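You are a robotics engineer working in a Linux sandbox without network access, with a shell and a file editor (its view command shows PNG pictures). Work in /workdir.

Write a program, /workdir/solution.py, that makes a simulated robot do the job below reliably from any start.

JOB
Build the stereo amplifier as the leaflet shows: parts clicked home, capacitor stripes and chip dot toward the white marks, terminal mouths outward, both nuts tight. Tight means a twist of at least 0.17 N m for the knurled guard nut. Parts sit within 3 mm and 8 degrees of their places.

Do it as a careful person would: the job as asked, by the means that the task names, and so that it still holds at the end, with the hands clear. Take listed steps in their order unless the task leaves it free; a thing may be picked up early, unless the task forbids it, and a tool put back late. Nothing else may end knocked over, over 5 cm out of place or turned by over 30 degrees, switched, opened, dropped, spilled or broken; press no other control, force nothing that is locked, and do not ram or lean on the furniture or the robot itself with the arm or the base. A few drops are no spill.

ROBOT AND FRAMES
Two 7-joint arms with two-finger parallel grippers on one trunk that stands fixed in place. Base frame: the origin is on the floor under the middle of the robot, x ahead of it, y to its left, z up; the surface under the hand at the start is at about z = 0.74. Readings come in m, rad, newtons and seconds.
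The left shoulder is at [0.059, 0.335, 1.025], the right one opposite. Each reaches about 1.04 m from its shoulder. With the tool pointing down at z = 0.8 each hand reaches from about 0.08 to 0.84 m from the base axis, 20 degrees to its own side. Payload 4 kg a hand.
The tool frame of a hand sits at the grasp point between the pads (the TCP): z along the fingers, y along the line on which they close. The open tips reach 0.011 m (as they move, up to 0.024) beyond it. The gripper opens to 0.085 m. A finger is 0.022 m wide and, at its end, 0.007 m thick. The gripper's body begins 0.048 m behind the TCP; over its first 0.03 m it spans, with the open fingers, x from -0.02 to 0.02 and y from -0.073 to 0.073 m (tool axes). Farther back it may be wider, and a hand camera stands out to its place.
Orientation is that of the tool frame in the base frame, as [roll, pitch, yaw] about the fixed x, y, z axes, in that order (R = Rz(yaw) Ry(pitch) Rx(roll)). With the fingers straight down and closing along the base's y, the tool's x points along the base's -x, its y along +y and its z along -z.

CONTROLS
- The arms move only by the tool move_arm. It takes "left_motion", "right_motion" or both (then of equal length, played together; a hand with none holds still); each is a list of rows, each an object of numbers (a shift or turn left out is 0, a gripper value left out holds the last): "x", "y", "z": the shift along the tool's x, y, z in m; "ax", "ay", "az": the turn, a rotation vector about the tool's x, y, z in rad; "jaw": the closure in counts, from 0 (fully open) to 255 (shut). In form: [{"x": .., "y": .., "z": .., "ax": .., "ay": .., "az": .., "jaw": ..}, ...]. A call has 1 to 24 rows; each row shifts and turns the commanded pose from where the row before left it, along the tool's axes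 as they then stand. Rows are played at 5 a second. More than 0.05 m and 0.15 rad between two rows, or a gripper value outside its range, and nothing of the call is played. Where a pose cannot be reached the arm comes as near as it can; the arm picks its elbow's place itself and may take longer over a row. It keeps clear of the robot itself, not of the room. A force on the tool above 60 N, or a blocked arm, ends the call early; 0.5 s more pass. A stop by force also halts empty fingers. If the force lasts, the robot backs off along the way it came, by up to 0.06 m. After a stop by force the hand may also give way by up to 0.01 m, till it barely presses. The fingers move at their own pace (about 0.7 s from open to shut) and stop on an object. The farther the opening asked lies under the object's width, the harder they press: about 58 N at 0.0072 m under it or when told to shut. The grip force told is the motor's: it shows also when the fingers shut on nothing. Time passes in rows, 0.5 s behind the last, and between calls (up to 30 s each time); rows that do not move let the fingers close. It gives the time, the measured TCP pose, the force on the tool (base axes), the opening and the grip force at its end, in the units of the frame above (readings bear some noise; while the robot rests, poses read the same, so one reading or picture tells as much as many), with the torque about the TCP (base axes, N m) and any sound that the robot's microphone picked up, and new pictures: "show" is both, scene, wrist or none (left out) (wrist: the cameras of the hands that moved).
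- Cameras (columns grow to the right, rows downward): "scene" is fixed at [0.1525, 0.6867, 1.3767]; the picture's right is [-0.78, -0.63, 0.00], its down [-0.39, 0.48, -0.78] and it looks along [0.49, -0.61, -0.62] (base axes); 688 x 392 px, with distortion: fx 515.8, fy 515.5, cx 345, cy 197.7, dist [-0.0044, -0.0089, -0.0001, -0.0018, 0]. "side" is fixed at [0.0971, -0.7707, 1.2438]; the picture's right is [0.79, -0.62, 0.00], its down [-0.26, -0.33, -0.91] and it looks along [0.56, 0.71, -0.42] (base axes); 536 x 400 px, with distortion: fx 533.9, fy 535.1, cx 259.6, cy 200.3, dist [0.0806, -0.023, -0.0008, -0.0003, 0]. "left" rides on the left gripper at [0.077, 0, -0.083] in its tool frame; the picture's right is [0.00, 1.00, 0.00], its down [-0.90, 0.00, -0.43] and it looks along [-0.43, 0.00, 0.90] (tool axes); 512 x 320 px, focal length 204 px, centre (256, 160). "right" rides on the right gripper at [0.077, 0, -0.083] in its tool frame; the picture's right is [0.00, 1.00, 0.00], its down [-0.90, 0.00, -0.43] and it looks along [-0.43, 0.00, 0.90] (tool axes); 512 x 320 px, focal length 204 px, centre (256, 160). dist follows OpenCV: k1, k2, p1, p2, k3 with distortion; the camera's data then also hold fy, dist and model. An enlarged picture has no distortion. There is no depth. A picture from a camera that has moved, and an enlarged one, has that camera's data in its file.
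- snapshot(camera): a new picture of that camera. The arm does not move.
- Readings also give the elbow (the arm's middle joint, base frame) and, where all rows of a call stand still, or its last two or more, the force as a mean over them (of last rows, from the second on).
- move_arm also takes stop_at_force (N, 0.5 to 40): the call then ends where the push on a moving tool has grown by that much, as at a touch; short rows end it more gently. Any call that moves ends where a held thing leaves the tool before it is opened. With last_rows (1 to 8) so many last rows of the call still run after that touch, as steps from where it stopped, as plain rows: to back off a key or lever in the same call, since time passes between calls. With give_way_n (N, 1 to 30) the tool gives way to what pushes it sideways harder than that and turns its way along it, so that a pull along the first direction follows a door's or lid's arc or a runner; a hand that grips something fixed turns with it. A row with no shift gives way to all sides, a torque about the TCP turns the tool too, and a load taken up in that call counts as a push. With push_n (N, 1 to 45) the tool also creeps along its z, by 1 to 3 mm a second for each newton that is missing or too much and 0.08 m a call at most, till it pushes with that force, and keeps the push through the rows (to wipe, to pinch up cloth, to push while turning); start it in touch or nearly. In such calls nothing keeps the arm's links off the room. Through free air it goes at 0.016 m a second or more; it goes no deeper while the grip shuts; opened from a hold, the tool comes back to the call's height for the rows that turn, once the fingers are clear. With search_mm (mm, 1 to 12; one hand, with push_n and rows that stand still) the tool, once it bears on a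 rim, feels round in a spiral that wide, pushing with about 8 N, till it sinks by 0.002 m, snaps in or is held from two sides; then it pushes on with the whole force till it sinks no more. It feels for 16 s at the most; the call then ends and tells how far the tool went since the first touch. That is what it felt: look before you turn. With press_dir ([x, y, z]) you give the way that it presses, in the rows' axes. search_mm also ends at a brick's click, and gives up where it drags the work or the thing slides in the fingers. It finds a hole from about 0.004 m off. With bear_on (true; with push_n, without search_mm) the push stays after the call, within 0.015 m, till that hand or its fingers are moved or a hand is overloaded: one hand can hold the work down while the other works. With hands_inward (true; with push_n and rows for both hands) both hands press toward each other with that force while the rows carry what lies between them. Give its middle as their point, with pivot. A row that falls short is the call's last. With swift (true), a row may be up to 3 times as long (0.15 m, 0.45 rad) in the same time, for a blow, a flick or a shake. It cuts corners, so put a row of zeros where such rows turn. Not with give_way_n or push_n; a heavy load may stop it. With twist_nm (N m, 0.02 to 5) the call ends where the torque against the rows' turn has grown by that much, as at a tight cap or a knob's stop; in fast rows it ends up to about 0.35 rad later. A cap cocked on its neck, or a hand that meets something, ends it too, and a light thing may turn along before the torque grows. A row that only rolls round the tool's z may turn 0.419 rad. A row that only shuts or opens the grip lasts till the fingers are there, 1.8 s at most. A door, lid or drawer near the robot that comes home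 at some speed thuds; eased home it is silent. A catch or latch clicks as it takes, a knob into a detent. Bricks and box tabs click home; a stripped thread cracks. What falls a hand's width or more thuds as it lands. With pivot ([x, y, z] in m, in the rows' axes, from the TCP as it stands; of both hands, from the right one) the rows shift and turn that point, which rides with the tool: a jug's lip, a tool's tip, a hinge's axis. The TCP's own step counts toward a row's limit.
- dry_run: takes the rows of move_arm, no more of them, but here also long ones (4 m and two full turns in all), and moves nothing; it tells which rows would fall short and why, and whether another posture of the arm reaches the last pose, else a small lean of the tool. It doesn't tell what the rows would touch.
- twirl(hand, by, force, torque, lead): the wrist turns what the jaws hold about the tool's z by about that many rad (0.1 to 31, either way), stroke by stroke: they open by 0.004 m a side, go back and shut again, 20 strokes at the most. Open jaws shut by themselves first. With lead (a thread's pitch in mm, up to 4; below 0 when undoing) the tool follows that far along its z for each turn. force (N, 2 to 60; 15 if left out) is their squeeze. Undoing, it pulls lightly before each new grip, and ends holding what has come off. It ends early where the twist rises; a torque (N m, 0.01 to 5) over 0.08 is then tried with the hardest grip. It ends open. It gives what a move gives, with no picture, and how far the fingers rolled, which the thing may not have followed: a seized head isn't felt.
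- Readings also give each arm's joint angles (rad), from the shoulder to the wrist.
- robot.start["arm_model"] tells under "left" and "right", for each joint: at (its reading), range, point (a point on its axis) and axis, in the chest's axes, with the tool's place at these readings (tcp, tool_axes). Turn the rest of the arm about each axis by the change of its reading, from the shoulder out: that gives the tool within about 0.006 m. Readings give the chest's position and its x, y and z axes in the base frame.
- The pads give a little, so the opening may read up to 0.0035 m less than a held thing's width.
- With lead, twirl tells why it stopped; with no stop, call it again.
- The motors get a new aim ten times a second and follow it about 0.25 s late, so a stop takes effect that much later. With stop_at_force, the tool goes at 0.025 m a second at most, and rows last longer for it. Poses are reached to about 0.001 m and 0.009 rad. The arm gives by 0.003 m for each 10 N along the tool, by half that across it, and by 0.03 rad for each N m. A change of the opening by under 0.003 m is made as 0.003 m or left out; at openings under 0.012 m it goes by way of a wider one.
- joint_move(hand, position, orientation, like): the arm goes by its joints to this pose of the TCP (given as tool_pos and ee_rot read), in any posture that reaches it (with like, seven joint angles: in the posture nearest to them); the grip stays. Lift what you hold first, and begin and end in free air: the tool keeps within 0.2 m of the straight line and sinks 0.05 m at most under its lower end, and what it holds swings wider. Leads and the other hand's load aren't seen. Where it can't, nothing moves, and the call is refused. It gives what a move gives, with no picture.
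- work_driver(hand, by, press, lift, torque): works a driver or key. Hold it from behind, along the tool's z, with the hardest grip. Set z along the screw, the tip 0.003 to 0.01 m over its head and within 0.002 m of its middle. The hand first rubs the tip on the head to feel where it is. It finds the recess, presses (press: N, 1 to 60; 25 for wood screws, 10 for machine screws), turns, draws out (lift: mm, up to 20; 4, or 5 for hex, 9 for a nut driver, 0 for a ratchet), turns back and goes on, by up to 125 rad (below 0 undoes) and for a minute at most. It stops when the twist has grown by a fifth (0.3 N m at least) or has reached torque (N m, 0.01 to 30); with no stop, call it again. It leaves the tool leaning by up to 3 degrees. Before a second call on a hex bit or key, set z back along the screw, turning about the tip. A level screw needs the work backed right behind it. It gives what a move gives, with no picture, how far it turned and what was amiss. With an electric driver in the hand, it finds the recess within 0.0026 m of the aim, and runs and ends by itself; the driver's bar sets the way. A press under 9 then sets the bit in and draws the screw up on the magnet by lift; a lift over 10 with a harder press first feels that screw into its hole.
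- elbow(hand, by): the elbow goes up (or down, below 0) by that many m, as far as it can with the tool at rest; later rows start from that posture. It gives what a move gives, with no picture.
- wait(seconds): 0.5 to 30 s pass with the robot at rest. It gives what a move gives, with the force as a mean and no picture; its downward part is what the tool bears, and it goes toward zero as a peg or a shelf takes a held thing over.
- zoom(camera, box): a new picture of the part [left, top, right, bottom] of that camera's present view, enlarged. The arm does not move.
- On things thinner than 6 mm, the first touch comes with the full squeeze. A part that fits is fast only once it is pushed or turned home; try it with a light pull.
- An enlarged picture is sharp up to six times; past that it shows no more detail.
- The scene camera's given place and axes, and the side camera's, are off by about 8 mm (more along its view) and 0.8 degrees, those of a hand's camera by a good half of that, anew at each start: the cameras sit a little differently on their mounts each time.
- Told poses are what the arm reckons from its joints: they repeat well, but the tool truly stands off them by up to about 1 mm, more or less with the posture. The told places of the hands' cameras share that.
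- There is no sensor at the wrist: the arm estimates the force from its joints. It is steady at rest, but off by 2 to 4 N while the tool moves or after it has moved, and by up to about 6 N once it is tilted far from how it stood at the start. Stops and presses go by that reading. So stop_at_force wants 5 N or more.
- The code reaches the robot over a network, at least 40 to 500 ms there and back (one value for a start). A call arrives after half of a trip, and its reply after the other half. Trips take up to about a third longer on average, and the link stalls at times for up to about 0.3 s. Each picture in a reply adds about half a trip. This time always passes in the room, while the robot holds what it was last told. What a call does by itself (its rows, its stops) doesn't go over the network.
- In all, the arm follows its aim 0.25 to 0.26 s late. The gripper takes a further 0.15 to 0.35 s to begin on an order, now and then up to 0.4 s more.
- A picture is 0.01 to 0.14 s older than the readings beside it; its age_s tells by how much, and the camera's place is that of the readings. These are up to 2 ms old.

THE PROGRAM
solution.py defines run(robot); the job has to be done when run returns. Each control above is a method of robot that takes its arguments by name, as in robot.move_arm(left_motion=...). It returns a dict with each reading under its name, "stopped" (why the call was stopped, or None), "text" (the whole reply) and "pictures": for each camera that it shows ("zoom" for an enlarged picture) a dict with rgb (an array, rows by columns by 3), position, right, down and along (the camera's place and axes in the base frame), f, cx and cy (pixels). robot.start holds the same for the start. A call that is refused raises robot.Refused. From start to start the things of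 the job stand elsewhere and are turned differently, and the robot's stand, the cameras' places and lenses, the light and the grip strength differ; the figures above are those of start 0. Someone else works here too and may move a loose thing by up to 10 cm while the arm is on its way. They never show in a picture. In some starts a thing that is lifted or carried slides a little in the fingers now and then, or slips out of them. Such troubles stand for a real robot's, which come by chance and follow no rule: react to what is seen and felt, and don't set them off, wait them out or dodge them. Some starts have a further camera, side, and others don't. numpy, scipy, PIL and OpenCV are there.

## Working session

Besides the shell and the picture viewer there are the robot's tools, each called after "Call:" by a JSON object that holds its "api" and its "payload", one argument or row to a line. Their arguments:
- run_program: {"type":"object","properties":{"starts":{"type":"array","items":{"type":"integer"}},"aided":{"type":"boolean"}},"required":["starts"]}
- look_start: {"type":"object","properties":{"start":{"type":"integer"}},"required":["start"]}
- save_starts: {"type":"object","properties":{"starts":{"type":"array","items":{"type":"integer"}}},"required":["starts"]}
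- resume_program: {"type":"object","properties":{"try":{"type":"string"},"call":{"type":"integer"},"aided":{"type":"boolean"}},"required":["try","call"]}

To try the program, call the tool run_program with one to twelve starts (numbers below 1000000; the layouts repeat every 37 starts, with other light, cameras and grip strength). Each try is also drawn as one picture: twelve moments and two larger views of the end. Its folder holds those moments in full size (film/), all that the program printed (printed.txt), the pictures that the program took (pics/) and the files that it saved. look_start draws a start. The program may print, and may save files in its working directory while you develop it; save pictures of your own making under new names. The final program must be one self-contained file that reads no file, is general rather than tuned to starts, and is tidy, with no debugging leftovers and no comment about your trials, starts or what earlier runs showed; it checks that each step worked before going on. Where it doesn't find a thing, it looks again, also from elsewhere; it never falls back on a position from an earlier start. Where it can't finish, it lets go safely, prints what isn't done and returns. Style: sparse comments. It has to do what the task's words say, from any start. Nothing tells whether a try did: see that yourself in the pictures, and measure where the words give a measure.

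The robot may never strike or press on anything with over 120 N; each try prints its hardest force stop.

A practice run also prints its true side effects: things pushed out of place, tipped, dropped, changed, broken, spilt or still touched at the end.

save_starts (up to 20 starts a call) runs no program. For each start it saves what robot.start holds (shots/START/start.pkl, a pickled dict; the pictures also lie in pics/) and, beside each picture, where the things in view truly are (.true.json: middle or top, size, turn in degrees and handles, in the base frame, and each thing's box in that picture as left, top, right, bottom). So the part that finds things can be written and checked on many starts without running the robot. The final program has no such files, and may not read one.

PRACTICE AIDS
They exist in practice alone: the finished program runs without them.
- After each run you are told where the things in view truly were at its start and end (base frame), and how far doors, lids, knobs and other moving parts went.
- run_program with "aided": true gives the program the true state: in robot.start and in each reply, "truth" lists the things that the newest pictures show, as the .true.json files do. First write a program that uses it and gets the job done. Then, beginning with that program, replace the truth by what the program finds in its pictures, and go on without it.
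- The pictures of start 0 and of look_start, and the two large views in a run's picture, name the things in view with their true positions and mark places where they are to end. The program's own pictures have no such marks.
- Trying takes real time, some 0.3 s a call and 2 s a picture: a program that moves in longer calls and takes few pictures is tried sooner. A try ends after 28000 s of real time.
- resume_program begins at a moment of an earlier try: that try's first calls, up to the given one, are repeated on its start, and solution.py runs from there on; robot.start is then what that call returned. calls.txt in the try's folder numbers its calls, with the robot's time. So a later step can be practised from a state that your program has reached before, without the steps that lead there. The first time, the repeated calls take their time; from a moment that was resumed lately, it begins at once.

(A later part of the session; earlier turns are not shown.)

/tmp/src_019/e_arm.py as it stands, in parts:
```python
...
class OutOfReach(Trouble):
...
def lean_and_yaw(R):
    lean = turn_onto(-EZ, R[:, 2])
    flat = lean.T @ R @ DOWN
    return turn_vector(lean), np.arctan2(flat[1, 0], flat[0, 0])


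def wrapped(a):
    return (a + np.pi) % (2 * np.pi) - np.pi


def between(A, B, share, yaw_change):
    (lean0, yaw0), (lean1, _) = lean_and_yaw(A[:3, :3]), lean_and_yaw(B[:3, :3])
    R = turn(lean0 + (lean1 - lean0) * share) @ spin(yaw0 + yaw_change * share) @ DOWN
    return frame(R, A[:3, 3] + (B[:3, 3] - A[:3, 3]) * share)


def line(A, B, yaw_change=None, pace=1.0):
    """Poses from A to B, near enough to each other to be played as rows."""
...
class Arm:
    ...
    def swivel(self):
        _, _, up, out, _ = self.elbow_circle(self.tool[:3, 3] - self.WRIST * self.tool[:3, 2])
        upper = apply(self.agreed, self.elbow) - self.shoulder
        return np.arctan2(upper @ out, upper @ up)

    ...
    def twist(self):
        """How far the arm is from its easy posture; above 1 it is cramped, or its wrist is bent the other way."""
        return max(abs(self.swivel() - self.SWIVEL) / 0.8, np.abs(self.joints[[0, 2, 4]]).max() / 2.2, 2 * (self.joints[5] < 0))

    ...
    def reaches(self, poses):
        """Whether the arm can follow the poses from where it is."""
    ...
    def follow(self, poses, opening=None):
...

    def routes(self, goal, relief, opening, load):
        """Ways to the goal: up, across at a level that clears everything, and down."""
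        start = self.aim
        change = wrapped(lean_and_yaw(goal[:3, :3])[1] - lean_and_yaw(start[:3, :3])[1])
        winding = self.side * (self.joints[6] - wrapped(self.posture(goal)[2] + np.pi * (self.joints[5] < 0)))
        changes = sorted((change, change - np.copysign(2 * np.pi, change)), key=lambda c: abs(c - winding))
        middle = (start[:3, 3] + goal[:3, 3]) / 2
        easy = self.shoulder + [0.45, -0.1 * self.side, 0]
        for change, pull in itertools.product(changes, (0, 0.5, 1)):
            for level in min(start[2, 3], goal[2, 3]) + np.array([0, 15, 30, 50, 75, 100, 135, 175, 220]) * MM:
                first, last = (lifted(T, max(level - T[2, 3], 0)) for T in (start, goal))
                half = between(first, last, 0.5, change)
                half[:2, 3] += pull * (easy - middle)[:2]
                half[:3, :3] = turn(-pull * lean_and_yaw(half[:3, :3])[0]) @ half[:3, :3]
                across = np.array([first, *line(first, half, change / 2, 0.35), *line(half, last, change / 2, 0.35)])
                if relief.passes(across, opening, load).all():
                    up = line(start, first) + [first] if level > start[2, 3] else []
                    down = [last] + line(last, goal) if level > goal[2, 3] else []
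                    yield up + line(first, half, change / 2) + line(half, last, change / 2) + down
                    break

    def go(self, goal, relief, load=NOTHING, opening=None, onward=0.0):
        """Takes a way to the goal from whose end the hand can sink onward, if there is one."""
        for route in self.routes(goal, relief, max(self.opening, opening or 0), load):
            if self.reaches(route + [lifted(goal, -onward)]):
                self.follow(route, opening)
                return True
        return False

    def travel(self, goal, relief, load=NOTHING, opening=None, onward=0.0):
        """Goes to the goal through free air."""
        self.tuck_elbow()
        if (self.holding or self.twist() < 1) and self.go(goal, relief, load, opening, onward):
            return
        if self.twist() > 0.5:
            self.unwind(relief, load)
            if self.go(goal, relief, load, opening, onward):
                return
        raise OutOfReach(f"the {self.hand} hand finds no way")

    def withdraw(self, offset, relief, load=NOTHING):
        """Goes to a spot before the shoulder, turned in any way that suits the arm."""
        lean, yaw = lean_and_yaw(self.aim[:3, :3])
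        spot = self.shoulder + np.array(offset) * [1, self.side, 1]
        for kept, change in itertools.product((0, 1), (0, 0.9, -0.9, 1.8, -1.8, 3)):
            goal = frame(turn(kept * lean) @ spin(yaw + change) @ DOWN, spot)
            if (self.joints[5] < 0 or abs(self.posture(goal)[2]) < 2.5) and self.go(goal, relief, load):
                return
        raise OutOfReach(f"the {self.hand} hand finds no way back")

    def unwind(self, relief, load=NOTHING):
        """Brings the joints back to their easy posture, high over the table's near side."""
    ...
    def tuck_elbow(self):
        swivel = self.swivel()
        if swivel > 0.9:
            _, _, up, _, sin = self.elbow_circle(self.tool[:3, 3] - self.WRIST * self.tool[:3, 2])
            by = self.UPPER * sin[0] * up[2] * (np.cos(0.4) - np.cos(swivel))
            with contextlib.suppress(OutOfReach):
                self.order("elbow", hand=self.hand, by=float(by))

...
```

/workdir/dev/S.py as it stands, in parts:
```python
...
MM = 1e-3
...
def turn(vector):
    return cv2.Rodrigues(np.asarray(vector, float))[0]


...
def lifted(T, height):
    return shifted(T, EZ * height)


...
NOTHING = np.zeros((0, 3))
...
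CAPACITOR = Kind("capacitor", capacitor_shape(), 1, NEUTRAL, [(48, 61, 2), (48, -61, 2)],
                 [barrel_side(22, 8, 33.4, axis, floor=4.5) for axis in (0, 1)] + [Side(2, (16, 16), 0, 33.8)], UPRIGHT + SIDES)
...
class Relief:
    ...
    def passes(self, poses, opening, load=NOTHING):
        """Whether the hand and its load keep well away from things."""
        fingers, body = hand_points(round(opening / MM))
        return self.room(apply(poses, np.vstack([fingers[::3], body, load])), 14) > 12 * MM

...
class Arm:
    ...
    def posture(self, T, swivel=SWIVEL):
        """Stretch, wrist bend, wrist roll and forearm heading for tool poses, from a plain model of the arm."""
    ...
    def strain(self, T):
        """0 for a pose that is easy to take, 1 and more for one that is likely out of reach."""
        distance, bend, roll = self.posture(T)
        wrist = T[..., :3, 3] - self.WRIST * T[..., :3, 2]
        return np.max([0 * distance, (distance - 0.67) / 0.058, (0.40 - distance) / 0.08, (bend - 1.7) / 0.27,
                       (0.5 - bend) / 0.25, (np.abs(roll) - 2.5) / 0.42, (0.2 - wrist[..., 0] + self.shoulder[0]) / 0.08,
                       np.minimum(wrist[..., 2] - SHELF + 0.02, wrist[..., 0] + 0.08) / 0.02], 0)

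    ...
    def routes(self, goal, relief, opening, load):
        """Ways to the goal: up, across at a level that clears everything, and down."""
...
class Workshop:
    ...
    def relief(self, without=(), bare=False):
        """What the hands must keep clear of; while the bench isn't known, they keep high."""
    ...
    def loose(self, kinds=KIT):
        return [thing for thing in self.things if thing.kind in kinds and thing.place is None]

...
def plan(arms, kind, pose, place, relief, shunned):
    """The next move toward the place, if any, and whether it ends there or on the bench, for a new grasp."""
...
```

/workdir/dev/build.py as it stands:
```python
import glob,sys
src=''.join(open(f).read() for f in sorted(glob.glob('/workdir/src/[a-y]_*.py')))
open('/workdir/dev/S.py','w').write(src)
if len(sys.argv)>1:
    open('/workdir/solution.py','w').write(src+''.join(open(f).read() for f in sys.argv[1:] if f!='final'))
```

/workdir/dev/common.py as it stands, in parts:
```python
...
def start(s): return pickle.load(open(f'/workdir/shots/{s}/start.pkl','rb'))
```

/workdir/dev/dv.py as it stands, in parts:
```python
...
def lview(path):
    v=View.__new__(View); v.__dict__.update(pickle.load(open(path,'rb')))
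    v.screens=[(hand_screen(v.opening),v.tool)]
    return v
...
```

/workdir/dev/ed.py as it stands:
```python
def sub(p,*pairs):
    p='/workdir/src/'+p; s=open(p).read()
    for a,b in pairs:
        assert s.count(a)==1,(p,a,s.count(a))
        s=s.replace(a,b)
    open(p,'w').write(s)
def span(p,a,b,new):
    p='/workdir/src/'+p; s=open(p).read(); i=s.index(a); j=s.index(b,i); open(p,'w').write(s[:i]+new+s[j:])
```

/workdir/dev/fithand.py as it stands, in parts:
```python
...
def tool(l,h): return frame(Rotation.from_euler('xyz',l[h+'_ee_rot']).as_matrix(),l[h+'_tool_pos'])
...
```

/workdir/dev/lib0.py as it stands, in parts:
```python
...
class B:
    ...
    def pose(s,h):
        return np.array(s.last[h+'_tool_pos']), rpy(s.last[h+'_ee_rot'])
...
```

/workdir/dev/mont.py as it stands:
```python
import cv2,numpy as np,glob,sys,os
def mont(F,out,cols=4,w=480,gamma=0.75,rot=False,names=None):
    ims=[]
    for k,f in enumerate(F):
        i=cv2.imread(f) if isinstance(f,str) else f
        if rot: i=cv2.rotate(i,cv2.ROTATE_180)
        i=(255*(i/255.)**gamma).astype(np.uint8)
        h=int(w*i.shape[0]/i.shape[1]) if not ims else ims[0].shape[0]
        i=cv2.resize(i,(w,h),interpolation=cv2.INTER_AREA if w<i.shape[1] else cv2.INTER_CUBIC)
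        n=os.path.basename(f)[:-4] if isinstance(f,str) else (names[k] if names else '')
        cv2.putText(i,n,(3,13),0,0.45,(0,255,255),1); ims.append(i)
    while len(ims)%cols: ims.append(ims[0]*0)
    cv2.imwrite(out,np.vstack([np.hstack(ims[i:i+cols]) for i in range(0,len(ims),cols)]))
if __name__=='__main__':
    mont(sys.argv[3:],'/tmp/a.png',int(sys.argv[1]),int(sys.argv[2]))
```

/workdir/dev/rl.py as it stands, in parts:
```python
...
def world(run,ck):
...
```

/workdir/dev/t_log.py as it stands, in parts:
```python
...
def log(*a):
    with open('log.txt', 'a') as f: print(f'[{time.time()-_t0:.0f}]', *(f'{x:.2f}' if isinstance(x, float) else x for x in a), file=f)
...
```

```bash
cd /workdir/dev; cat > q.py <<'E'
from rl import *
np.set_printoptions(precision=2,suppress=True,linewidth=220)
for run,ck,kind,pl,hv in (('021_start42','p7',CAPACITOR,0,'hand_021'),('021_start52','p8',CAPACITOR,1,'hand_029')):
    w=world(run,ck); v=lview(f'/workdir/runs/{run}/{hv}.pkl')
    th=min(w.loose([kind]),key=lambda t:np.linalg.norm(t.spot-v.tool[:3,3]))
    place=kind.places[pl] if run[-2:]=='42' else [p for p in kind.places if p[1,3]<0][0]
    rel=w.relief([th]); mv,last=plan(w.arms,kind,th.true_pose,w.board@place,rel,[])
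    a=mv.arm; s=lifted(mv.start@mv.hold,.045); g=lifted(mv.end@mv.hold,.03)
    print(run,a.hand,last,mv.cost,'start',s[:3,3],s[:3,2],a.posture(s),'goal',g[:3,3],g[:3,2],a.posture(g), 'seen',v.tool[:3,2])
    a.aim=s; a.joints=np.array([0,0,0,0,0,1,a.posture(s)[2]])
    for r in a.routes(g,rel,.022,NOTHING):
        r=np.array(r); d,b,ro=a.posture(r); print(len(r),'strain',a.strain(r).max()); print('  roll',ro[::2]); print('  bend',b[::2])
E
python3 q.py
```

```text
021_start42 left False 3.843631147692486 start [0.07 0.26 0.05] [ 0.55  0.33 -0.77] (np.float64(0.4123887505548722), np.float64(0.6358928618145248), np.float64(-2.357627081454326)) goal [-0.21 -0.02  0.04] [ 0.36  0.68 -0.64] (np.float64(0.5051847951076763), np.float64(1.3893567375358336), np.float64(0.3078019112567092)) seen [ 0.55  0.33 -0.77]
27 strain 0.09426539630989911
  roll [-2.19 -2.09 -1.87 -1.65 -1.43 -1.2  -0.97 -0.73 -0.49 -0.25 -0.    0.25  0.37  0.31]
  bend [0.63 0.67 0.75 0.83 0.91 0.98 1.05 1.13 1.2  1.27 1.35 1.43 1.47 1.39]
30 strain 0.09426539630989911
  roll [-2.19 -2.03 -1.7  -1.39 -1.09 -0.8  -0.53 -0.37 -0.31 -0.22 -0.1   0.04  0.2   0.37  0.34]
  bend [0.63 0.63 0.65 0.67 0.71 0.75 0.79 0.85 0.94 1.04 1.15 1.25 1.36 1.47 1.43]
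36 strain 0.09426539630989911
  roll [-2.19 -2.   -1.61 -1.22 -0.85 -0.52 -0.22  0.06  0.31  0.24  0.16  0.11  0.09  0.12  0.18  0.26  0.37  0.34]
  bend [0.63 0.6  0.58 0.59 0.62 0.67 0.72 0.79 0.85 0.83 0.86 0.92 1.01 1.11 1.23 1.34 1.47 1.43]
35 strain 1.441820856312753
  roll [-2.19 -2.32 -2.59 -2.85 -3.11  2.92  2.67  2.42  2.17  1.93  1.68  1.44  1.2   0.96  0.73  0.49  0.37  0.31]
  bend [0.63 0.66 0.72 0.78 0.84 0.89 0.95 1.   1.05 1.11 1.16 1.21 1.27 1.32 1.38 1.44 1.47 1.39]
38 strain 1.486977024687037
  roll [-2.19 -2.26 -2.41 -2.57 -2.73 -2.89 -3.07  3.03  2.85  2.58  2.25  1.94  1.65  1.37  1.11  0.85  0.61  0.37  0.34]
  bend [0.63 0.63 0.64 0.66 0.68 0.7  0.73 0.76 0.79 0.84 0.91 0.98 1.06 1.14 1.22 1.3  1.38 1.47 1.43]
44 strain 1.3809865399675512
  roll [-2.19 -2.21 -2.23 -2.25 -2.28 -2.32 -2.39 -2.47 -2.58 -2.7  -2.83  3.08  2.7   2.33  1.99  1.66  1.37  1.09  0.83  0.6   0.37  0.34]
  bend [0.63 0.61 0.58 0.58 0.59 0.62 0.66 0.7  0.75 0.8  0.85 0.84 0.84 0.88 0.94 1.01 1.09 1.18 1.27 1.37 1.47 1.43]
021_start52 right True 4.146150594791258 start [-0.09  0.49  0.04] [ 0.65  0.57 -0.5 ] (np.float64(0.597364989072543), np.float64(0.5801052810817303), np.float64(-2.293328682480789)) goal [ 0.05 -0.07  0.07] [ 0.    0.5  -0.87] (np.float64(0.5684868702119157), np.float64(0.9100130920592403), np.float64(-1.35651101006704)) seen [ 0.65  0.58 -0.5 ]
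42 strain 1.9030725482207165
  roll [-2.2  -2.09 -1.92 -1.75 -1.57 -1.4  -1.22 -1.06 -0.97 -1.78  3.12 -3.09 -2.92 -2.72 -2.51 -2.3  -2.08 -1.86 -1.64 -1.42 -1.39]
  bend [0.56 0.54 0.49 0.44 0.38 0.31 0.25 0.17 0.09 0.02 0.08 0.18 0.27 0.37 0.47 0.57 0.68 0.79 0.89 1.   0.96]
42 strain 1.4618578439974352
  roll [-2.23 -2.17 -1.98 -1.77 -1.53 -1.22 -0.78 -0.09  0.83  1.5   1.94  2.28  2.65  3.   -2.95 -2.64 -2.34 -2.06 -1.78 -1.52 -1.39]
  bend [0.57 0.55 0.5  0.44 0.37 0.29 0.21 0.16 0.17 0.24 0.34 0.46 0.49 0.54 0.59 0.65 0.71 0.78 0.85 0.92 0.95]
46 strain 1.4622250748811332
  roll [-2.2  -2.09 -1.86 -1.57 -1.18 -0.65 -0.02  0.57  1.04  1.41  1.73  2.02  2.29  2.58  2.88 -3.11 -2.82 -2.53 -2.25 -1.97 -1.69 -1.42 -1.39]
  bend [0.56 0.54 0.48 0.41 0.34 0.3  0.3  0.35 0.45 0.56 0.68 0.8  0.92 0.91 0.91 0.91 0.92 0.93 0.94 0.96 0.98 1.   0.96]
29 strain 1.709000372029253
  roll [-2.23 -2.17 -2.45 -2.73 -3.02  2.93  2.38  0.74 -0.14 -0.5  -0.75 -0.98 -1.19 -1.39 -1.36]
  bend [0.57 0.55 0.48 0.4  0.31 0.21 0.11 0.08 0.19 0.33 0.48 0.63 0.79 0.95 0.91]
30 strain 1.3975540507000954
  roll [-2.23 -2.17 -2.35 -2.46 -2.46 -2.12 -1.3  -0.92 -0.86 -0.87 -0.92 -1.02 -1.15 -1.3  -1.39]
  bend [0.57 0.55 0.47 0.38 0.27 0.17 0.17 0.3  0.46 0.52 0.6  0.69 0.79 0.9  0.95]
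34 strain 0.8343377726779615
  roll [-2.2  -2.09 -2.16 -2.07 -1.76 -1.28 -0.98 -0.86 -0.83 -0.86 -0.94 -1.02 -1.11 -1.2  -1.31 -1.42 -1.39]
  bend [0.56 0.54 0.46 0.36 0.29 0.32 0.43 0.59 0.76 0.92 0.91 0.91 0.92 0.94 0.97 1.   0.96]
```

```bash
cd /workdir/dev; cat > e1.py <<'E'
from ed import *
sub('e_arm.py',('''        winding = self.side * (self.joints[6] - wrapped(self.posture(goal)[2] + np.pi * (self.joints[5] < 0)))
        changes = sorted((change, change - np.copysign(2 * np.pi, change)), key=lambda c: abs(c - winding))
''',''),
('itertools.product(changes, (0, 0.5, 1))','itertools.product((change, change - np.copysign(2 * np.pi, change)), (0, 0.5, 1))'),
('''    def go(self, goal''','''    def awkwardness(self, route):
        """How much a way would wind the wrist to its end or straighten it; either swings the elbow toward the trunk."""
        _, bend, roll = self.posture(np.array([self.aim, *route]))
        roll = np.unwrap(roll + np.pi * (self.joints[5] < 0))
        roll += 2 * np.pi * round((self.joints[6] - roll[0]) / (2 * np.pi))
        return round(np.maximum(np.abs(roll) - 2.8, 0).sum() + 3 * np.maximum(0.3 - bend, 0).sum() + 6 * (abs(roll[-1]) > 3.3))

    def go(self, goal'''),
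('''        for route in self.routes(goal, relief, max(self.opening, opening or 0), load):
            if self.reaches(route + [lifted(goal, -onward)]):
                self.follow(route, opening)
''','''        for route in sorted(self.routes(goal, relief, max(self.opening, opening or 0), load), key=self.awkwardness):
            if self.reaches(route + [lifted(goal, -onward)]):
                log('    go', self.hand, len(route), self.awkwardness(route), bool(self.holding), self.joints, self.swivel())
                self.follow(route, opening)
                log('    went', self.joints, self.swivel())
'''))
E
python3 e1.py; python3 build.py; python3 lint.py; cat > q.py <<'E'
from rl import *
import time
np.set_printoptions(precision=2,suppress=True,linewidth=220)
for run,ck,kind,pl,hv in (('021_start42','p7',CAPACITOR,0,'hand_021'),('021_start52','p8',CAPACITOR,1,'hand_029')):
    w=world(run,ck); v=lview(f'/workdir/runs/{run}/{hv}.pkl')
    th=min(w.loose([kind]),key=lambda t:np.linalg.norm(t.spot-v.tool[:3,3]))
    place=kind.places[pl] if run[-2:]=='42' else [p for p in kind.places if p[1,3]<0][0]
    rel=w.relief([th]); mv,last=plan(w.arms,kind,th.true_pose,w.board@place,rel,[])
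    a=mv.arm; s=lifted(mv.start@mv.hold,.045); g=lifted(mv.end@mv.hold,.03)
    print(v.tool[:3,:3].round(2).tolist(), s[:3,:3].round(2).tolist())
    for sw in (.2,-.4,-.8,.8,1.2):
        a.aim=s; a.joints=np.array([0,0,0,0,0,1,a.posture(s,sw)[2]]); t=time.time()
        print(sw,a.joints[6],[(len(r),a.awkwardness(r)) for r in a.routes(g,rel,.022,NOTHING)],time.time()-t)
E
python3 q.py
```

```text
unused globals ['_calls', 'restore', 'run']
unused methods []
unused attrs []
long lines [943, 1017, 1567, 1592, 1644, 1717, 1760, 1982, 2017, 2044, 2083, 2172, 2277, 2374, 2375, 2380, 2382, 2385, 2390, 2391] lines 2413
[[0.66, 0.52, 0.55], [0.39, -0.86, 0.33], [0.64, -0.0, -0.77]] [[0.66, 0.51, 0.55], [0.39, -0.86, 0.33], [0.64, -0.0, -0.77]]
0.2 -2.357627081454326 [(27, 0), (30, 0), (36, 0), (35, 57), (38, 54), (44, 52)] 0.46058130264282227
-0.4 -3.109230341960111 [(27, 0), (30, 0), (36, 0), (35, 57), (38, 54), (44, 52)] 0.45970726013183594
-0.8 0.9460478176920288 [(27, 78), (30, 93), (36, 121), (35, 9), (38, 14), (44, 25)] 0.46666574478149414
0.8 -2.154236037056725 [(27, 0), (30, 0), (36, 0), (35, 57), (38, 54), (44, 52)] 0.4611692428588867
1.2 -2.008642641119848 [(27, 0), (30, 0), (36, 0), (35, 57), (38, 54), (44, 52)] 0.4558379650115967
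[[0.37, 0.67, 0.65], [0.33, -0.75, 0.58], [0.87, 0.0, -0.5]] [[0.37, 0.66, 0.65], [0.33, -0.75, 0.57], [0.87, 0.0, -0.5]]
0.2 -2.293328682480789 [(29, 78), (30, 2), (34, 0), (42, 8), (42, 30), (46, 29)] 0.5367980003356934
-0.4 -2.905301074927868 [(29, 78), (30, 2), (34, 0), (42, 8), (42, 30), (46, 29)] 0.5376269817352295
-0.8 1.967464008125864 [(29, 14), (30, 67), (34, 79), (42, 78), (42, 219), (46, 247)] 0.5478203296661377
0.8 -1.9183525238505101 [(29, 78), (30, 2), (34, 0), (42, 8), (42, 30), (46, 29)] 0.5447068214416504
1.2 -1.6770747489876578 [(29, 78), (30, 2), (34, 0), (42, 8), (42, 30), (46, 29)] 0.5411536693572998
```

```bash
cd /workdir/dev; cat > e1.py <<'E'
from ed import *
span('e_arm.py','    def routes(self','    def withdraw(self','''    def crossing(self, first, last, change, pull, pace=1.0):
        """A way from first to last that turns by the change, its middle pulled toward an easy pose."""
        half = between(first, last, 0.5, change)
        half[:2, 3] += pull * (self.shoulder + [0.45, -0.1 * self.side, 0] - half[:3, 3])[:2]
        half[:3, :3] = turn(-pull * lean_and_yaw(half[:3, :3])[0]) @ half[:3, :3]
        return line(first, half, change / 2, pace) + line(half, last, change / 2, pace)

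    def awkwardness(self, poses):
        """How much a way would wind the wrist to its end or straighten it; either swings the elbow toward the trunk."""
        _, bend, roll = self.posture(np.array([self.aim, *poses]))
        roll = np.unwrap(roll + np.pi * (self.joints[5] < 0))
        roll = np.abs(roll + 2 * np.pi * round((self.joints[6] - roll[0]) / (2 * np.pi)))
        return round(np.maximum(roll - 2.8, 0).sum() + 3 * np.maximum(0.3 - bend, 0).sum() + 6 * (roll[-1] > 3.3))

    def routes(self, goal, relief, opening, load, limit):
        """Ways to the goal, no more awkward than the limit: up, across at a level that clears everything, and down."""
        start = self.aim
        change = wrapped(lean_and_yaw(goal[:3, :3])[1] - lean_and_yaw(start[:3, :3])[1])
        ways = itertools.product((change, change - np.copysign(2 * np.pi, change)), (0, 0.5, 1))
        ways = {way: self.awkwardness(self.crossing(start, goal, *way)) for way in ways}
        for way in sorted((way for way in ways if ways[way] <= limit), key=ways.get):
            for level in min(start[2, 3], goal[2, 3]) + np.array([0, 15, 30, 50, 75, 100, 135, 175, 220]) * MM:
                first, last = (lifted(T, max(level - T[2, 3], 0)) for T in (start, goal))
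                if relief.passes(np.array([first] + self.crossing(first, last, *way, 0.35)), opening, load).all():
                    up = line(start, first) + [first] if level > start[2, 3] else []
                    down = [last] + line(last, goal) if level > goal[2, 3] else []
                    yield up + self.crossing(first, last, *way) + down
                    break

    def go(self, goal, relief, load=NOTHING, opening=None, onward=0.0, limit=np.inf):
        """Takes a way to the goal from whose end the hand can sink onward, if there is one."""
        for route in self.routes(goal, relief, max(self.opening, opening or 0), load, limit):
            if self.reaches(route + [lifted(goal, -onward)]):
                log('    go', self.hand, len(route), self.awkwardness(route), bool(self.holding), self.joints, self.swivel())
                self.follow(route, opening)
                log('    went', self.joints, self.swivel())
                return True
        return False

    def travel(self, goal, relief, load=NOTHING, opening=None, onward=0.0):
        """Goes to the goal through free air."""
        self.tuck_elbow()
        if self.twist() < (1.6 if self.holding else 1) and self.go(goal, relief, load, opening, onward, limit=5):
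            return
        if self.twist() > 0.5:
            self.unwind(relief, load)
        if not self.go(goal, relief, load, opening, onward):
            raise OutOfReach(f"the {self.hand} hand finds no way")

''')
E
python3 e1.py; python3 build.py; python3 lint.py; grep -h -c UNWIND ../runs/021*/log.txt | tr '\n' ' '; grep -h UNWIND ../runs/021*/log.txt | awk '{print $NF}' | sort -n | awk '{a[int(($1+3)*2.5)]++} END{for(k=0;k<15;k++) printf "%.1f:%d ", k/2.5-3, a[k]}'; sed -n 70,200p mock.py | tail -22
```

```text
unused globals ['_calls', 'restore', 'run']
unused methods []
unused attrs []
long lines [943, 1017, 1567, 1592, 1644, 1717, 1760, 1982, 2017, 2044, 2083, 2172, 2277, 2374, 2375, 2380, 2382, 2385, 2390, 2391] lines 2413
3 2 4 1 3 4 4 2 0 3 5 3 -3.0:0 -2.6:0 -2.2:1 -1.8:0 -1.4:1 -1.0:25 -0.6:1 -0.2:0 0.2:1 0.6:0 1.0:5 1.4:0 1.8:0 2.2:0 2.6:0                 poly(F[1],F[2])
                for Q,col in F[5]: poly(Q,col)
        paint(faces(MAT_SHAPE,self.B)); paint(faces(LEAFLET,self.B@self.leaf)); fx=faces(FIXTURES,self.B); bd=faces(BOARD,self.B,{'blue':'pcb'})
        big=lambda F:np.ptp(F[3],axis=0).max()>.14
        paint([F for F in fx if big(F)]); paint([F for F in bd if big(F)])
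        L=[F for F in fx+bd if not big(F)]
        for part in self.parts: L+=faces(SHAPES[part[0]],self.pose_of(part))
        paint(sorted(L,key=lambda F:-F[0]))
        hs=hand_screen(self.w[h]); hs.faces=hs.faces[:12]; paint(sorted(faces(hs,self.T[h]),key=lambda F:-F[0]))
        for o,ax,lv,n,_ in pad_shape(self.w[h]).marks: poly(apply(C@self.T[h],np.insert(o,ax,lv,axis=1)),COL['pad'])
        im=cv2.GaussianBlur(cv2.resize(im,(512,320),interpolation=cv2.INTER_AREA),(0,0),.7)
        im=np.clip(im+self.rng.normal(0,1.5,im.shape),0,255).astype(np.uint8)
        return dict(rgb=im,position=told[:3,3],right=told[:3,0],down=told[:3,1],along=told[:3,2],f=f,cx=c[0],cy=c[1])
    def pose_of(self,part):
        for h in HANDS:
            if self.held[h] and self.held[h][0] is part: return self.T[h]@self.held[h][1]
        return self.B@part[1]
if __name__=='__main__':
    import time
    os.makedirs('/tmp/mock',exist_ok=True); os.chdir('/tmp/mock')
    for s in map(int,sys.argv[1:]):
        os.system('rm -f /tmp/mock/*'); m=Mock(s); t=time.time(); S.run(m); print(s,'calls',m.calls,'pics',m.pics,'robot s',round(m.t),'cpu',round(time.time()-t))
```

```bash
cd /workdir/dev; cat > e1.py <<'E'
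from ed import *
sub('e_arm.py',('if self.twist() < (1.6 if self.holding else 1) and self.go','if (self.holding or self.twist() < 1) and self.go'))
E
python3 e1.py; cat build.py; cat t_exp.py; grep -E "^\[(7[0-9][0-9]|[89][0-9][0-9]|1[0-3][0-9][0-9])\]" ../runs/021_start44/log.txt | grep -v -E " sv | exam |feel|doubles" | cut -c1-200 | head -90
```

```text
import glob,sys
src=''.join(open(f).read() for f in sorted(glob.glob('/workdir/src/[a-y]_*.py')))
open('/workdir/dev/S.py','w').write(src)
if len(sys.argv)>1:
    open('/workdir/solution.py','w').write(src+''.join(open(f).read() for f in sys.argv[1:] if f!='final'))

def run(robot):
    w = Assembly(robot)
    try:
        w.prepare(); checkpoint(w, 'p0')
        build(w)
    except Exception:
        log('CRASH', traceback.format_exc()); print(traceback.format_exc()[-200:])
    finish(w)
[704]   push 10 {'search_mm': 3} [-17.4   0.6  33.9] F [ 1.1 -1.6  6.7] the left tool went since the first touch: [-0.0016, 0.0002, -0.001] | stopped in row 6 (left hand): it sank and bears again, or 
[708]   push 2 {} [-17.2   0.5  33.8] F [-0.  -0.2  1.8] 
[711] searched True [-1.4 -0.2  2. ]
[717]   push 14 {} [-17.3   0.5  33.4] F [-5.1 -0.2 13.2] 
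[722] HEARD left heard: snap
[722]   push 25 {} [-17.7   0.4  32.4] F [-5.9  1.2 24.6] heard: snap
[729]   push 2 {} [-17.3   0.2  32.6] F [-2.4 -1.   7. ] 
[729] pushed True [-1.3 -0.5  0.7]
[733] CKPT p1 time 695.70 cpu 58.77 MB 211
[734] == PLAN fuse right 40 -50 12.98 True [-147.3  111.1  -25.4] [ 0.  85.   4.8]
[746] sight sight_002 0.89 50.94 [-0.2  1.7 -0. ] [0.3 0.  0.1]
[752] down 1.48 [ 0.  -0.7 -0.8] [ 0.  -0.8  2.3]
[753] ground 0.68 [ 0.  -0.8  2.5]
[758] grip 9.20 19.00 [ 0.2  0.2 -1.2] [-0.2 -0.9  0.2] 0.10
[758] TROUBLE Gone the fingers didn't close on the fuse as they should [-133.2  102.    -0.8]
[760] search ['fuse'] [-0.1  0.1 -0. ]
[779] == PLAN fuse right 0 0 3.23 False [-148.5  115.5  -25.7] [-204.8    2.4  -25.6]
[784] sight sight_003 0.88 48.57 [-1.  -0.5 -0. ] [-0.5  0.2  0. ]
[788] down 1.87 [ 0.1  0.4 -1.5] [ 1.2 -0.6  3.5]
[789] ground 0.37 [ 1.2 -0.7  3.7]
[792] grip 18.80 19.00 [ 0.4  1.5 -0.7] [-0.  -0.4 -0.3] 50.40
[795] hand hand_003 0.93 0.93 0 [-0.  -0.1  0.4] -0.08 18.80
[803] hand hand_004 0.93 0.93 0 [-0.  0. -0.] 0.26 18.80
[809] put [ 0.1 -0.1  0.3] [ 0.1  1.  -0.4]
[812] == PLAN fuse right 60 -30 8.24 True [-210.     9.8  -25.3] [ 0.  85.   4.8]
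[819] sight sight_004 0.86 52.29 [-0.6 -1.8  0.1] [ 0.1  0.1 -0. ]
[823] down 1.45 [-0.4  0.3 -1.2] [0.1 0.8 4.3]
[824] ground 0.39 [-0.2  0.9  4.2]
[830] grip 18.80 19.00 [ 1.2  0.9 -2. ] [ 0.3 -0.4  0. ] 46.80
[833] hand hand_005 0.86 0.86 0 [-0.6 -0.4 -0.3] 0.15 18.80
[849] hand hand_006 0.84 0.84 0 [-0.   0.2 -0. ] -0.10 18.80
[849] board 0.87 596 [-0.5  0.3  0.6] [-0.1  0.  -0.1] 0.00
[867] touch [-0.1  0.2  5.2] rim 9.25 [1.3 1.  0.2]
[871]   push 11 {} [-21.9  86.   34.4] F [1.3 0.4 7.9] 
[875]   push 2 {} [-21.4  86.1  34.7] F [1.9 1.6 3.6] 
[875] pushed False [0.1 0.5 4.5]
[884] board 0.88 713 [-0.9  0.1  0.3] [-0.2  0.1 -0.1] 0.00
[884] seated seated_001 0.78 35.45 [-0.8 -0.6  6. ] [10.  -2.7 -3.9] True
[904] press left [0.9 0.4 7.4]
[908]   push 20 {} [ 1.5 89.2 48. ] F [ 0.8  2.4 15. ] 
[913]   push 33 {} [ 2.4 89.2 46. ] F [ 2.5  3.6 29.8] 
[917]   push 45 {} [ 2.1 89.3 45.8] F [ 0.8  4.1 44.5] 
[922]   extra [-1.9  5.3 52.1] 
[926]   push 2 {} [ 1.3 86.1 46.7] F [ 0.8  3.2 17.4] 
[926] pressed False [1.3 1.1 3.5]
[932] board 0.88 573 [ 0.2 -0.4  0.3] [-0.2  0.   0.1] 0.00
[932] seated seated_002 0.91 18.61 [0.3 0.9 0.6] [ 2.8 -0.5 -2.3] True
[933] == PLAN fuse left 20 20 2.65 True [ 0.  85.  10.5] [ 0.  85.   4.8]
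[940] sight sight_005 0.80 18.94 [ 0.4 -2.1  0. ] [-0.   0.1  0.8]
[944] down 11.28 [0.  1.  0.9] [ 1.1 -0.7 -0.5]
[950] grip 5.20 5.00 [-1.2 -0.8  0.8] [ 1.  -0.5  0. ] 54.00
[956] hand hand_007 0.55 0.71 19 [-6.   0.4  2.1] -10.22 5.20
[965] hand hand_008 0.58 0.78 22 [-10.2  -0.3   2.7] 0.01 5.20
[965] board 0.34 394 [0.3 2.6 0.5] [-0.1  0.   0. ] 5.00
[965] TROUBLE Shifted the board isn't where it was [-2.2 77.3 49.9]
[974] hand hand_009 0.82 0.82 0 [-0. -0. -0.] 0.12 5.20
[981] put [ 0.4  0.1 -4.1] [-0.1 -1.9  0.2]
[987] UNWIND left [ 0.9  1.2  1.1  0.9 -0.4  1.5 -1.7] -0.97
[997] unwound [-0.6  0.2 -0.8  1.7  0.2  1.3  1.4] 0.19 0.35
[1005] REFIND refind_001 [149.5 217.6] 0.79 [ 2.1  7.8  0.   0.   0.  -0.2] [ 0.4  8.1  0.2 -0.  -0.2 -0.3]
[1005] == PLAN fuse left -10 -10 2.55 True [ 0.4 85.4  6.4] [ 0.8 93.1  4.8]
[1012] sight sight_006 0.72 12.52 [-2.4  2.5 -0. ] [-0.   0.1 -0.7]
[1016] down 1.58 [ 1.2 -0.6 -2.6] [ 3.2 -0.6  3.5]
[1019] ground -1.41 [ 3.4 -0.5  2.8]
[1034] grip 5.20 5.00 [ 4.1 -0.7  3.6] [ 0.2 -1.3 -1.5] 53.50
[1040] hand hand_010 0.56 0.56 0 [0.  0.3 0.1] 0.02 5.20
[1047] hand hand_011 0.47 0.48 11 [0.8 0.6 2.5] -18.98 5.20
[1048] board 0.88 564 [-0.5 -0.6  0.4] [-0.2  0.   0.2] 0.00
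[1068] touch [0.1 0.  0.1] rim 9.25 [ 0.7 -0.4  0.4]
[1072]   push 11 {} [ 1.5 97.8 43.7] F [-0.3 -0.  10.4] 
[1077]   push 2 {} [ 1.5 97.9 43.7] F [ 0.9 -1.1  3.7] 
[1077] pushed False [0.1 0.  0.1]
[1082] board 0.85 571 [-0.9 -0.3  0. ] [-0.1  0.1  0.2] 0.00
[1082] seated seated_003 0.79 15.55 [0.1 1.1 3.6] [12.3 -2.1  3.1] True
[1091] press left [1.3 0.2 6.7]
[1096]   push 20 {} [ 2.9 95.2 47.8] F [ 2.5  1.6 15.3] 
[1101]   push 33 {} [ 3.7 95.  47.1] F [ 5.   3.  29.4] 
[1106]   push 45 {} [ 3.5 95.1 47. ] F [ 3.3  3.8 43.5] 
[1111]   extra [ 0.6  4.7 52.5] 
[1117]   push 2 {} [ 2.  93.5 48.5] F [ 2.8  1.5 17.4] 
[1117] pressed False [1.2 0.5 5.3]
[1122] board 0.87 605 [-0.8 -0.7  0. ] [-0.2 -0.1  0.2] 0.00
[1122] seated seated_004 0.74 11.13 [-1.4 -1.2  3.4] [ 2.7 16.  -2.1] True
[1123] == PLAN fuse left -20 -20 2.36 True [ 0.8 93.1 13.3] [ 0.8 93.1  4.8]
[1127] sight sight_007 0.64 12.44 [ 3.9  5.3 -0. ] [-0.  -0.1 -4.1]
[1133] down 11.68 [-0.2 -0.3 -0.2] [ 0.4 -0.5  2. ]
[1140] grip 5.20 5.00 [-4.9 -0.6  2.2] [-0.3  4.  -0.2] 54.10
[1145] hand hand_012 0.37 0.57 4 [2.2 0.2 5.9] -0.10 5.20
[1152] hand hand_013 0.61 0.61 0 [-0.1 -0.1 -0. ] 0.13 5.20
[1153] board 0.86 592 [-0.6 -0.8  0.3] [-0.2 -0.   0.2] 0.00
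```

```bash
cd /workdir/dev; cat > q.py <<'E'
import glob,re
for f in sorted(glob.glob('/workdir/runs/0[12][0189]_start*/log.txt')):
    if f[14:17] not in ('018','019','020','021'): continue
    cur=None; out=[]
    for l in open(f):
        l=re.sub(r'^\[\d+\] *','',l.strip())
        if l.startswith('== PLAN'):
            cur=None
            if 'fuse' in l and 'True' in l:
                p=l.split(); cur=[f[14:].split('/')[0][1:].replace('_start','.'),p[3][0],p[4],p[5]]; out.append(cur)
        elif cur is not None:
            s=re.sub(r'\s+',' ',l).replace('[ ','[')
            if l.startswith('touch'): cur.append('t'+s.split(']')[0].split()[-1])
            if l.startswith('searched'): cur.append('S'+s[8:].replace(' True','+').replace(' False','-'))
            if l.startswith('pushed'): cur.append('p'+s[7]+s.split(']')[0].split()[-1])
            if l.startswith('seated'): cur.append(' '.join(s.split()[4:-1]))
            if l.startswith('press '): cur.append('P'+s.split(']')[0].split()[-1])
            if l.startswith('push') and 'snap' in l: cur.append('@'+s.split()[1])
            if l.startswith('pressed'): cur.append(s[8]+s.split(']')[0].split()[-1])
            if l.startswith('TROUBLE'): cur.append(s[8:30])
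    for c in out: print(' '.join(c))
E
python3 q.py; grep -n "^FUSE" -B14 -A4 ../src/b_shapes.py | cut -c1-170; grep -n "class Kind" -A32 ../src/b_shapes.py
```

```text
18.1 r 60 -30 t6. pF6. [-0. 0.2 3.7] [13.6 0.1 0.4] [0.2 1.3 7. ] [24.5 3.8 -1.5] Trouble the fuse sits 
18.1 l -15 10 t5.1 pF4.5 [0.8 1.6 6. ] [3.1 -3.4 2.3] P8.5 @45 T0.9
18.10 l 60 -30 t4.8 pF4.8 [-0.5 0.2 5.2] [-9.8 -0.1 3. ] P5.5 @20 T1.1
18.11 r 60 -30 t5.1 pF5.1 [1.2 0.3 4.6] [-14.1 -3.9 1.4] P8.4 @33 T1.5
18.13 l 40 -50 t5.5 pF5.8 [0.1 -0. 3.4] [12.4 0.4 -0.1] [0.2 -0.6 5.4] [12.1 1.2 -0. ] P7.5 @33 T0.8
18.14 l 60 -30 t5.2 pF5.1 [1.1 0.2 4.1] [-11.7 -3.9 1. ] P6.9 @33 T0.7
18.2 r 60 -30 t5.2 pF5.1 [-0.4 -0.6 5.7] [9.7 -1.6 -4.3] P6.6 @33 T1.6
18.29 l 60 -30 t5.7 pF5.8 [-0.4 0.2 6.2] [-9.4 1.6 6.5] [0.6 0.3 5.5] [-11.8 1.8 -0.7] P8. T0.8
18.3 l 60 -30 t5.8 pF5.1 [1. -0.2 3.8] [15.8 2.8 -1.6] [0.2 -0.6 6.3] [15.2 -2. -0.3] P9. @45 T1.
18.4 l 40 -50 t4.8 pF3.9 [0.1 -0.5 4.4] [-0.7 -5.1 -2.6] P6. @20 T2.2
18.5 l 50 -40 t5.6 pF5.2 [0.5 -0.2 4.6] [15. 2.8 -2.6] [0.8 -0.4 6.2] [15.8 -2.4 -0.5] P7.7 @45 T0.2
18.6 r 40 -50 t5. pF4.9 [-0.1 1.1 5.7] [-4.1 0.2 1.4] [0.4 0.5 5. ] [-10.9 0.3 -0.5] P6.7 @33 T1.5
18.9 r 40 -50 t5.8 pF4.7 [0. 1. 3.2] [13.7 1.4 -0.4] [0.4 0.5 4.6] [13.5 0.9 0.4] P7.5 @20 T1.6
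19.15 l 40 -50 t4.6 pF4.2 [0.8 -0.6 4.4] [-2. -4.4 -3.3] P5.7 @20 T1.3
19.16 l 60 -30 t5. pF4.9 [-0.4 -0.7 6.1] [1.4 -1. -0.1] P6.7 @33 T1.6
19.17 l 60 -30 t5.1 pF4.7 [1.1 -0.2 3.9] [-12.1 -2.4 1.7] P5.9 @20 T0.6
19.19 r 58 -40 Gone the fingers didn'
19.19 l -40 50 t4.4 pF2.7 [-0.3 -0.4 0.3] [-0.3 0.3 0.2] P4.5 @20 T0.6
19.21 r 60 -30 t2.4 pF2.3 [0.1 0.3 3.8] [-0.2 -8.1 -0.3] P4.6 @33 T1.3
19.22 r 60 -30 t6.4 pF6.3 [0.9 0.7 5. ] [17.4 -2.4 -2.1] P9. @45 T1.4
19.23 l 60 -30 t5.3 pF5.2 [-0.4 0.4 5.6] [-10.6 0.1 3.3] P6.1 @33 T0.8
19.25 l 60 -30 t5.2 pF4.6 [-0.6 -0.9 5.4] [3.5 -3.4 -0.2] P6.6 @33 T1.3
19.26 l -40 50 t7.3 S+ [0.1 -0.1 4.6] pF4.7 [-0.6 -0.4 6.1] [-2. 5.4 3.4] P4.7 @45 T1.2
19.27 l 60 -30 t5.1 pF5. [1.1 -0. 4.1] [-11.9 -1.7 0.8] P6.6 @20 T0.9
19.30 l 60 -30 t5.4 pF5. [-0.5 0.6 5.4] [-9. -0.7 3.4] P7.7 @33 T2.
19.31 r 60 -30 t5.8 pF5.5 [-0.4 -0.6 6. ] [8.9 0.6 -3.9] P6.9 @45 T0.3
20.0 l 60 -30 t5.4 pF5.4 [0.9 0.3 4.3] [4.2 -1.1 3.2] P6.8 @20 T1.8
20.13 l 40 -50 t5.6 pF5.6 [-0.2 0.3 3.9] [14.2 3.1 0.2] [0.2 0.1 4.9] [13.7 -2.7 0.4] P7.6 @33 T1.3
20.16 l 60 -30 t5.3 pF5.2 [1.4 -0.6 4.5] [13.6 -1. -2.3] P8.2 @33 T1.4
20.33 r 40 -50 t5.4 pF5. [-1.2 2.1 3.7] [-2.5 14.1 -0.1] [0.4 0.3 5. ] [-11.1 -2. -0.4] P7.4 @45 T1.3
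20.34 l -40 50 Gone the fingers didn'
20.34 r 50 -40 t4.9 pF4.9 [0.9 0.2 4.4] [-8.4 -4.6 -2. ] P6.8 @20 T1.1
20.35 r 60 -30 t5.5 pF5.6 [-0.1 -1. 6. ] [7.9 0.8 -3. ] P7.6 @33 T1.5
20.36 l -40 50 Gone the fingers didn'
20.36 r 50 -40 t5.3 pF4.9 [-0.7 0.8 5.5] [-1.5 2.2 0. ] P6.9 @33 T1.3
20.38 r 50 -40 t5. pF5.1 [-1. -0.6 4.1] [0.4 13. 0.3] P5.2 @2 T1.2
20.40 l 60 -30 t5.5 pF4.7 [-0.9 -0.7 5.9] [6.6 -1.7 -2.7] P6.4 @33 T1.4
20.5 l 50 -40 t5.4 pF5.5 [0.6 -0.1 6.2] [-6.4 0. 2.9] [0.5 -0.7 6.1] [-19.1 0. -0.8] P8. @45 T1.3
20.8 l 50 -40 t6.1 pF6.3 [2.3 1.1 4.5] [-6.2 -11.3 0.5] [-1.3 -0.7 5.9] [-16.5 9.9 -3.1] P8. @33 T0.9
21.39 r 50 -40 t4.7 pF4.2 [0.8 0.6 4.5] [13.7 -3.6 -1.3] P7.7 @20 T1.8
21.41 l 40 -50 t5.7 pF5.2 [1.4 -0.6 5.9] [-2.8 4.6 0.5] [-0.5 -0.5 6.3] [-2.1 32.8 2.6] Trouble the fuse sits 
21.41 r 3 -30 t4.6 pF4.6 [0.5 0. 5.3] [15. -2.9 -0.8] P7.1 @33 T0.8
21.42 l 50 -40 t5.3 pF4.5 [1. -0.1 4.4] [-11.3 0.2 0.1] P6. @33 T0.3
21.43 r 40 -50 t4.6 pF4.8 [1.3 0.4 4.7] [-3.8 -4.4 -2.5] P6.2 @20 T1.2
21.44 r 40 -50 Gone the fingers didn'
21.44 r 60 -30 t5.2 pF4.5 [-0.8 -0.6 6. ] [10. -2.7 -3.9] P7.4 F3.5 [0.3 0.9 0.6] [2.8 -0.5 -2.3]
21.44 l 20 20 Shifted the board isn'
21.44 l -10 -10 t0.1 pF0.1 [0.1 1.1 3.6] [12.3 -2.1 3.1] P6.7 F5.3 [-1.4 -1.2 3.4] [2.7 16. -2.1]
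21.44 l -20 -20 t2.4 pF3.3 [0.4 -0.4 -0.1] [-0.2 0.3 -3. ] [-1.9 -2.4 5.1] [-20.1 21.9 4. ] Trouble the fuse sits 
21.44 l -23 10 t7.1 S+ [-3.4 1.3 5.8] pF5.7 [-2. 1. 6.3] [-1.2 10.4 -3. ] [-0.3 0.5 4.5] [-8.2 -10.7 -0.5] P5.9 @45 T0.9
21.46 r 40 -50 t6.2 pF5.3 [1.7 0. 5.5] [1.7 7.4 -0.9] P-3.1 F-8.3 [-0.1 0.2 -0.1] [-0.1 -0.7 0.2] [7.6 4. 0.1] [0.2 -0.2 10.1] Gone the fuse isn't to
21.46 r 60 -30 Gone the fuse isn't wh
21.46 l 60 -30 t5.8 pF5.2 [-0.2 1.1 5.8] [-7.4 -2.9 2.6] P6.8 @45 T0.1
21.47 l 60 -30 t5.6 pF5.5 [-0.4 0.6 5.8] [-10.1 -1.7 4.1] P7.7 @45 T1.6
21.48 r 60 -30 t5.9 pF5.7 [0.8 0.7 5.1] [17.2 -2.8 -2.4] P8.5 @45 T0.9
21.49 l 60 -30 t4.9 pF4.4 [0.7 -0.6 4. ] [-2.9 -1.9 -3.5] P5.9 @20 T1.7
21.51 l 60 -30 t6.3 pF6.3 [0.6 -0.8 5. ] [-18.8 -1.9 3.1] P8.2 @33 T1.2
21.52 l 40 -50 t5.6 pF5.4 [0.2 0.6 5.9] [-5.2 0.1 1.9] [1.3 -0.5 5.2] [-15. -2.3 -0.2] P7.6 @33 T2.1
266-            D = pose[:3, :3].T @ other[:3, :3]
267-            pose = pose @ frame(spin(np.arctan2(D[1, 0] - D[0, 1], D[0, 0] + D[1, 1])))
268-        return pose
269-
270-    def alike(self, A, B, shift, tilt):
271-        if np.linalg.norm(apply(A, self.shape.middle) - apply(B, self.shape.middle)) > shift:
272-            return False
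273-        return (self.twin_near(A, B)[:3, :3] * B[:3, :3]).sum() > 1 + 2 * np.cos(tilt)
274-
275-
276-NEUTRAL = 0, -0.06
277-UPRIGHT, SIDES = [EZ], [EX, EY, -EX, -EY]
278-FACES = [*UPRIGHT, *SIDES, -EZ]
279-RELAY = Kind("relay", lettered_box(15.15, 18.65, 15.1, (9, 15)), 2, (-0.5, 0.28), [(0, 1, 2)], box_sides(15.5, 19, 0, 15.5))
280:FUSE = Kind("fuse", fuse_shape(), 2, (1.26, -0.1), [(0, 85, 0.75)], box_sides(5, 19, 6.3, 18.5)[:2]
281-            + [Side(2, (1.5, 14), 0, 18.5)], [EX], short=4, rim=10, push=11, wobble=20)
282-CHIP = Kind("chip", chip_shape(), 1, NEUTRAL, [(48, 0, 2.6)], box_sides(16, 20, 0, 12.3))
283-TERMINAL = Kind("terminal", terminal_shape(), 1, (-0.62, -0.51), [(0, -89.4, 2), (-50, -89.4, 2)], box_sides(20, 14, 0, 18))
284-CHOKE = Kind("choke", lettered_box(16.65, 16.65, 13.5, (6, 6)), 4, NEUTRAL, [(0, 43, 2), (0, -41, 2)], box_sides(17, 17, 0, 14)[1:])
205:class Kind:
206-    """A kind of part.
207-
208-    It looks alike every 1/folds of a turn about its z; round ones have 0 folds. It may be put down with one of the ups
209-    pointing up. Its place begins at the height of the rim. The hand that puts it there may lean by so many degrees, need
210-    not go the last short mm, and pushes with so many newtons; 0 is for parts that don't click. Till it is home it may
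211-    tip by wobble degrees.
212-    """
213-
214-    def __init__(self, name, shape, folds, tint, places, sides, ups=None, reversible=False, lean=60, short=0, rim=5.8, push=25,
215-                 wobble=6):
216-        self.name, self.shape, self.folds, self.tint, self.reversible = name, shape, folds, np.array(tint), reversible
217-        self.places = [frame(p=np.array(place) * MM) for place in places]
218-        self.sides, self.ups = sides, FACES if ups is None else ups
219-        self.lean, self.short, self.rim, self.push, self.wobble = lean * DEG, short * MM, rim * MM, push, wobble * DEG
220-
221-    def off_tint(self, tints):
222-        """How far tints are from the part's own, which glare washes out."""
223-        depth = np.clip(tints @ self.tint / (self.tint @ self.tint), 0.55, 1.2)
224-        return np.linalg.norm(tints - depth[..., None] * self.tint, axis=-1)
225-
226-    @functools.cached_property
227-    def twins(self):
228-        """The moves that leave the part looking the same."""
229-        folds, middle = self.folds or 24, self.shape.middle
230-        turns = [spin(2 * np.pi * k / folds) @ flip for flip in (np.eye(3), DOWN)[:1 + self.reversible] for k in range(folds)]
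231-        return np.array([frame(R, middle - R @ middle) for R in turns])
232-
233-    @functools.cached_property
234-    def doubles(self):
235-        """The moves that leave the part's outline the same, but put its marks elsewhere; no move comes first."""
236-        hull, middle, moves = self.shape.hull, self.shape.middle, [HERE]
237-        for move in (frame(R, middle - R @ middle) for R in Rotation.create_group("O").as_matrix()):
```

```bash
cd /workdir/dev; python3 build.py t_log.py t_exp.py
```

```text
(no output)
```

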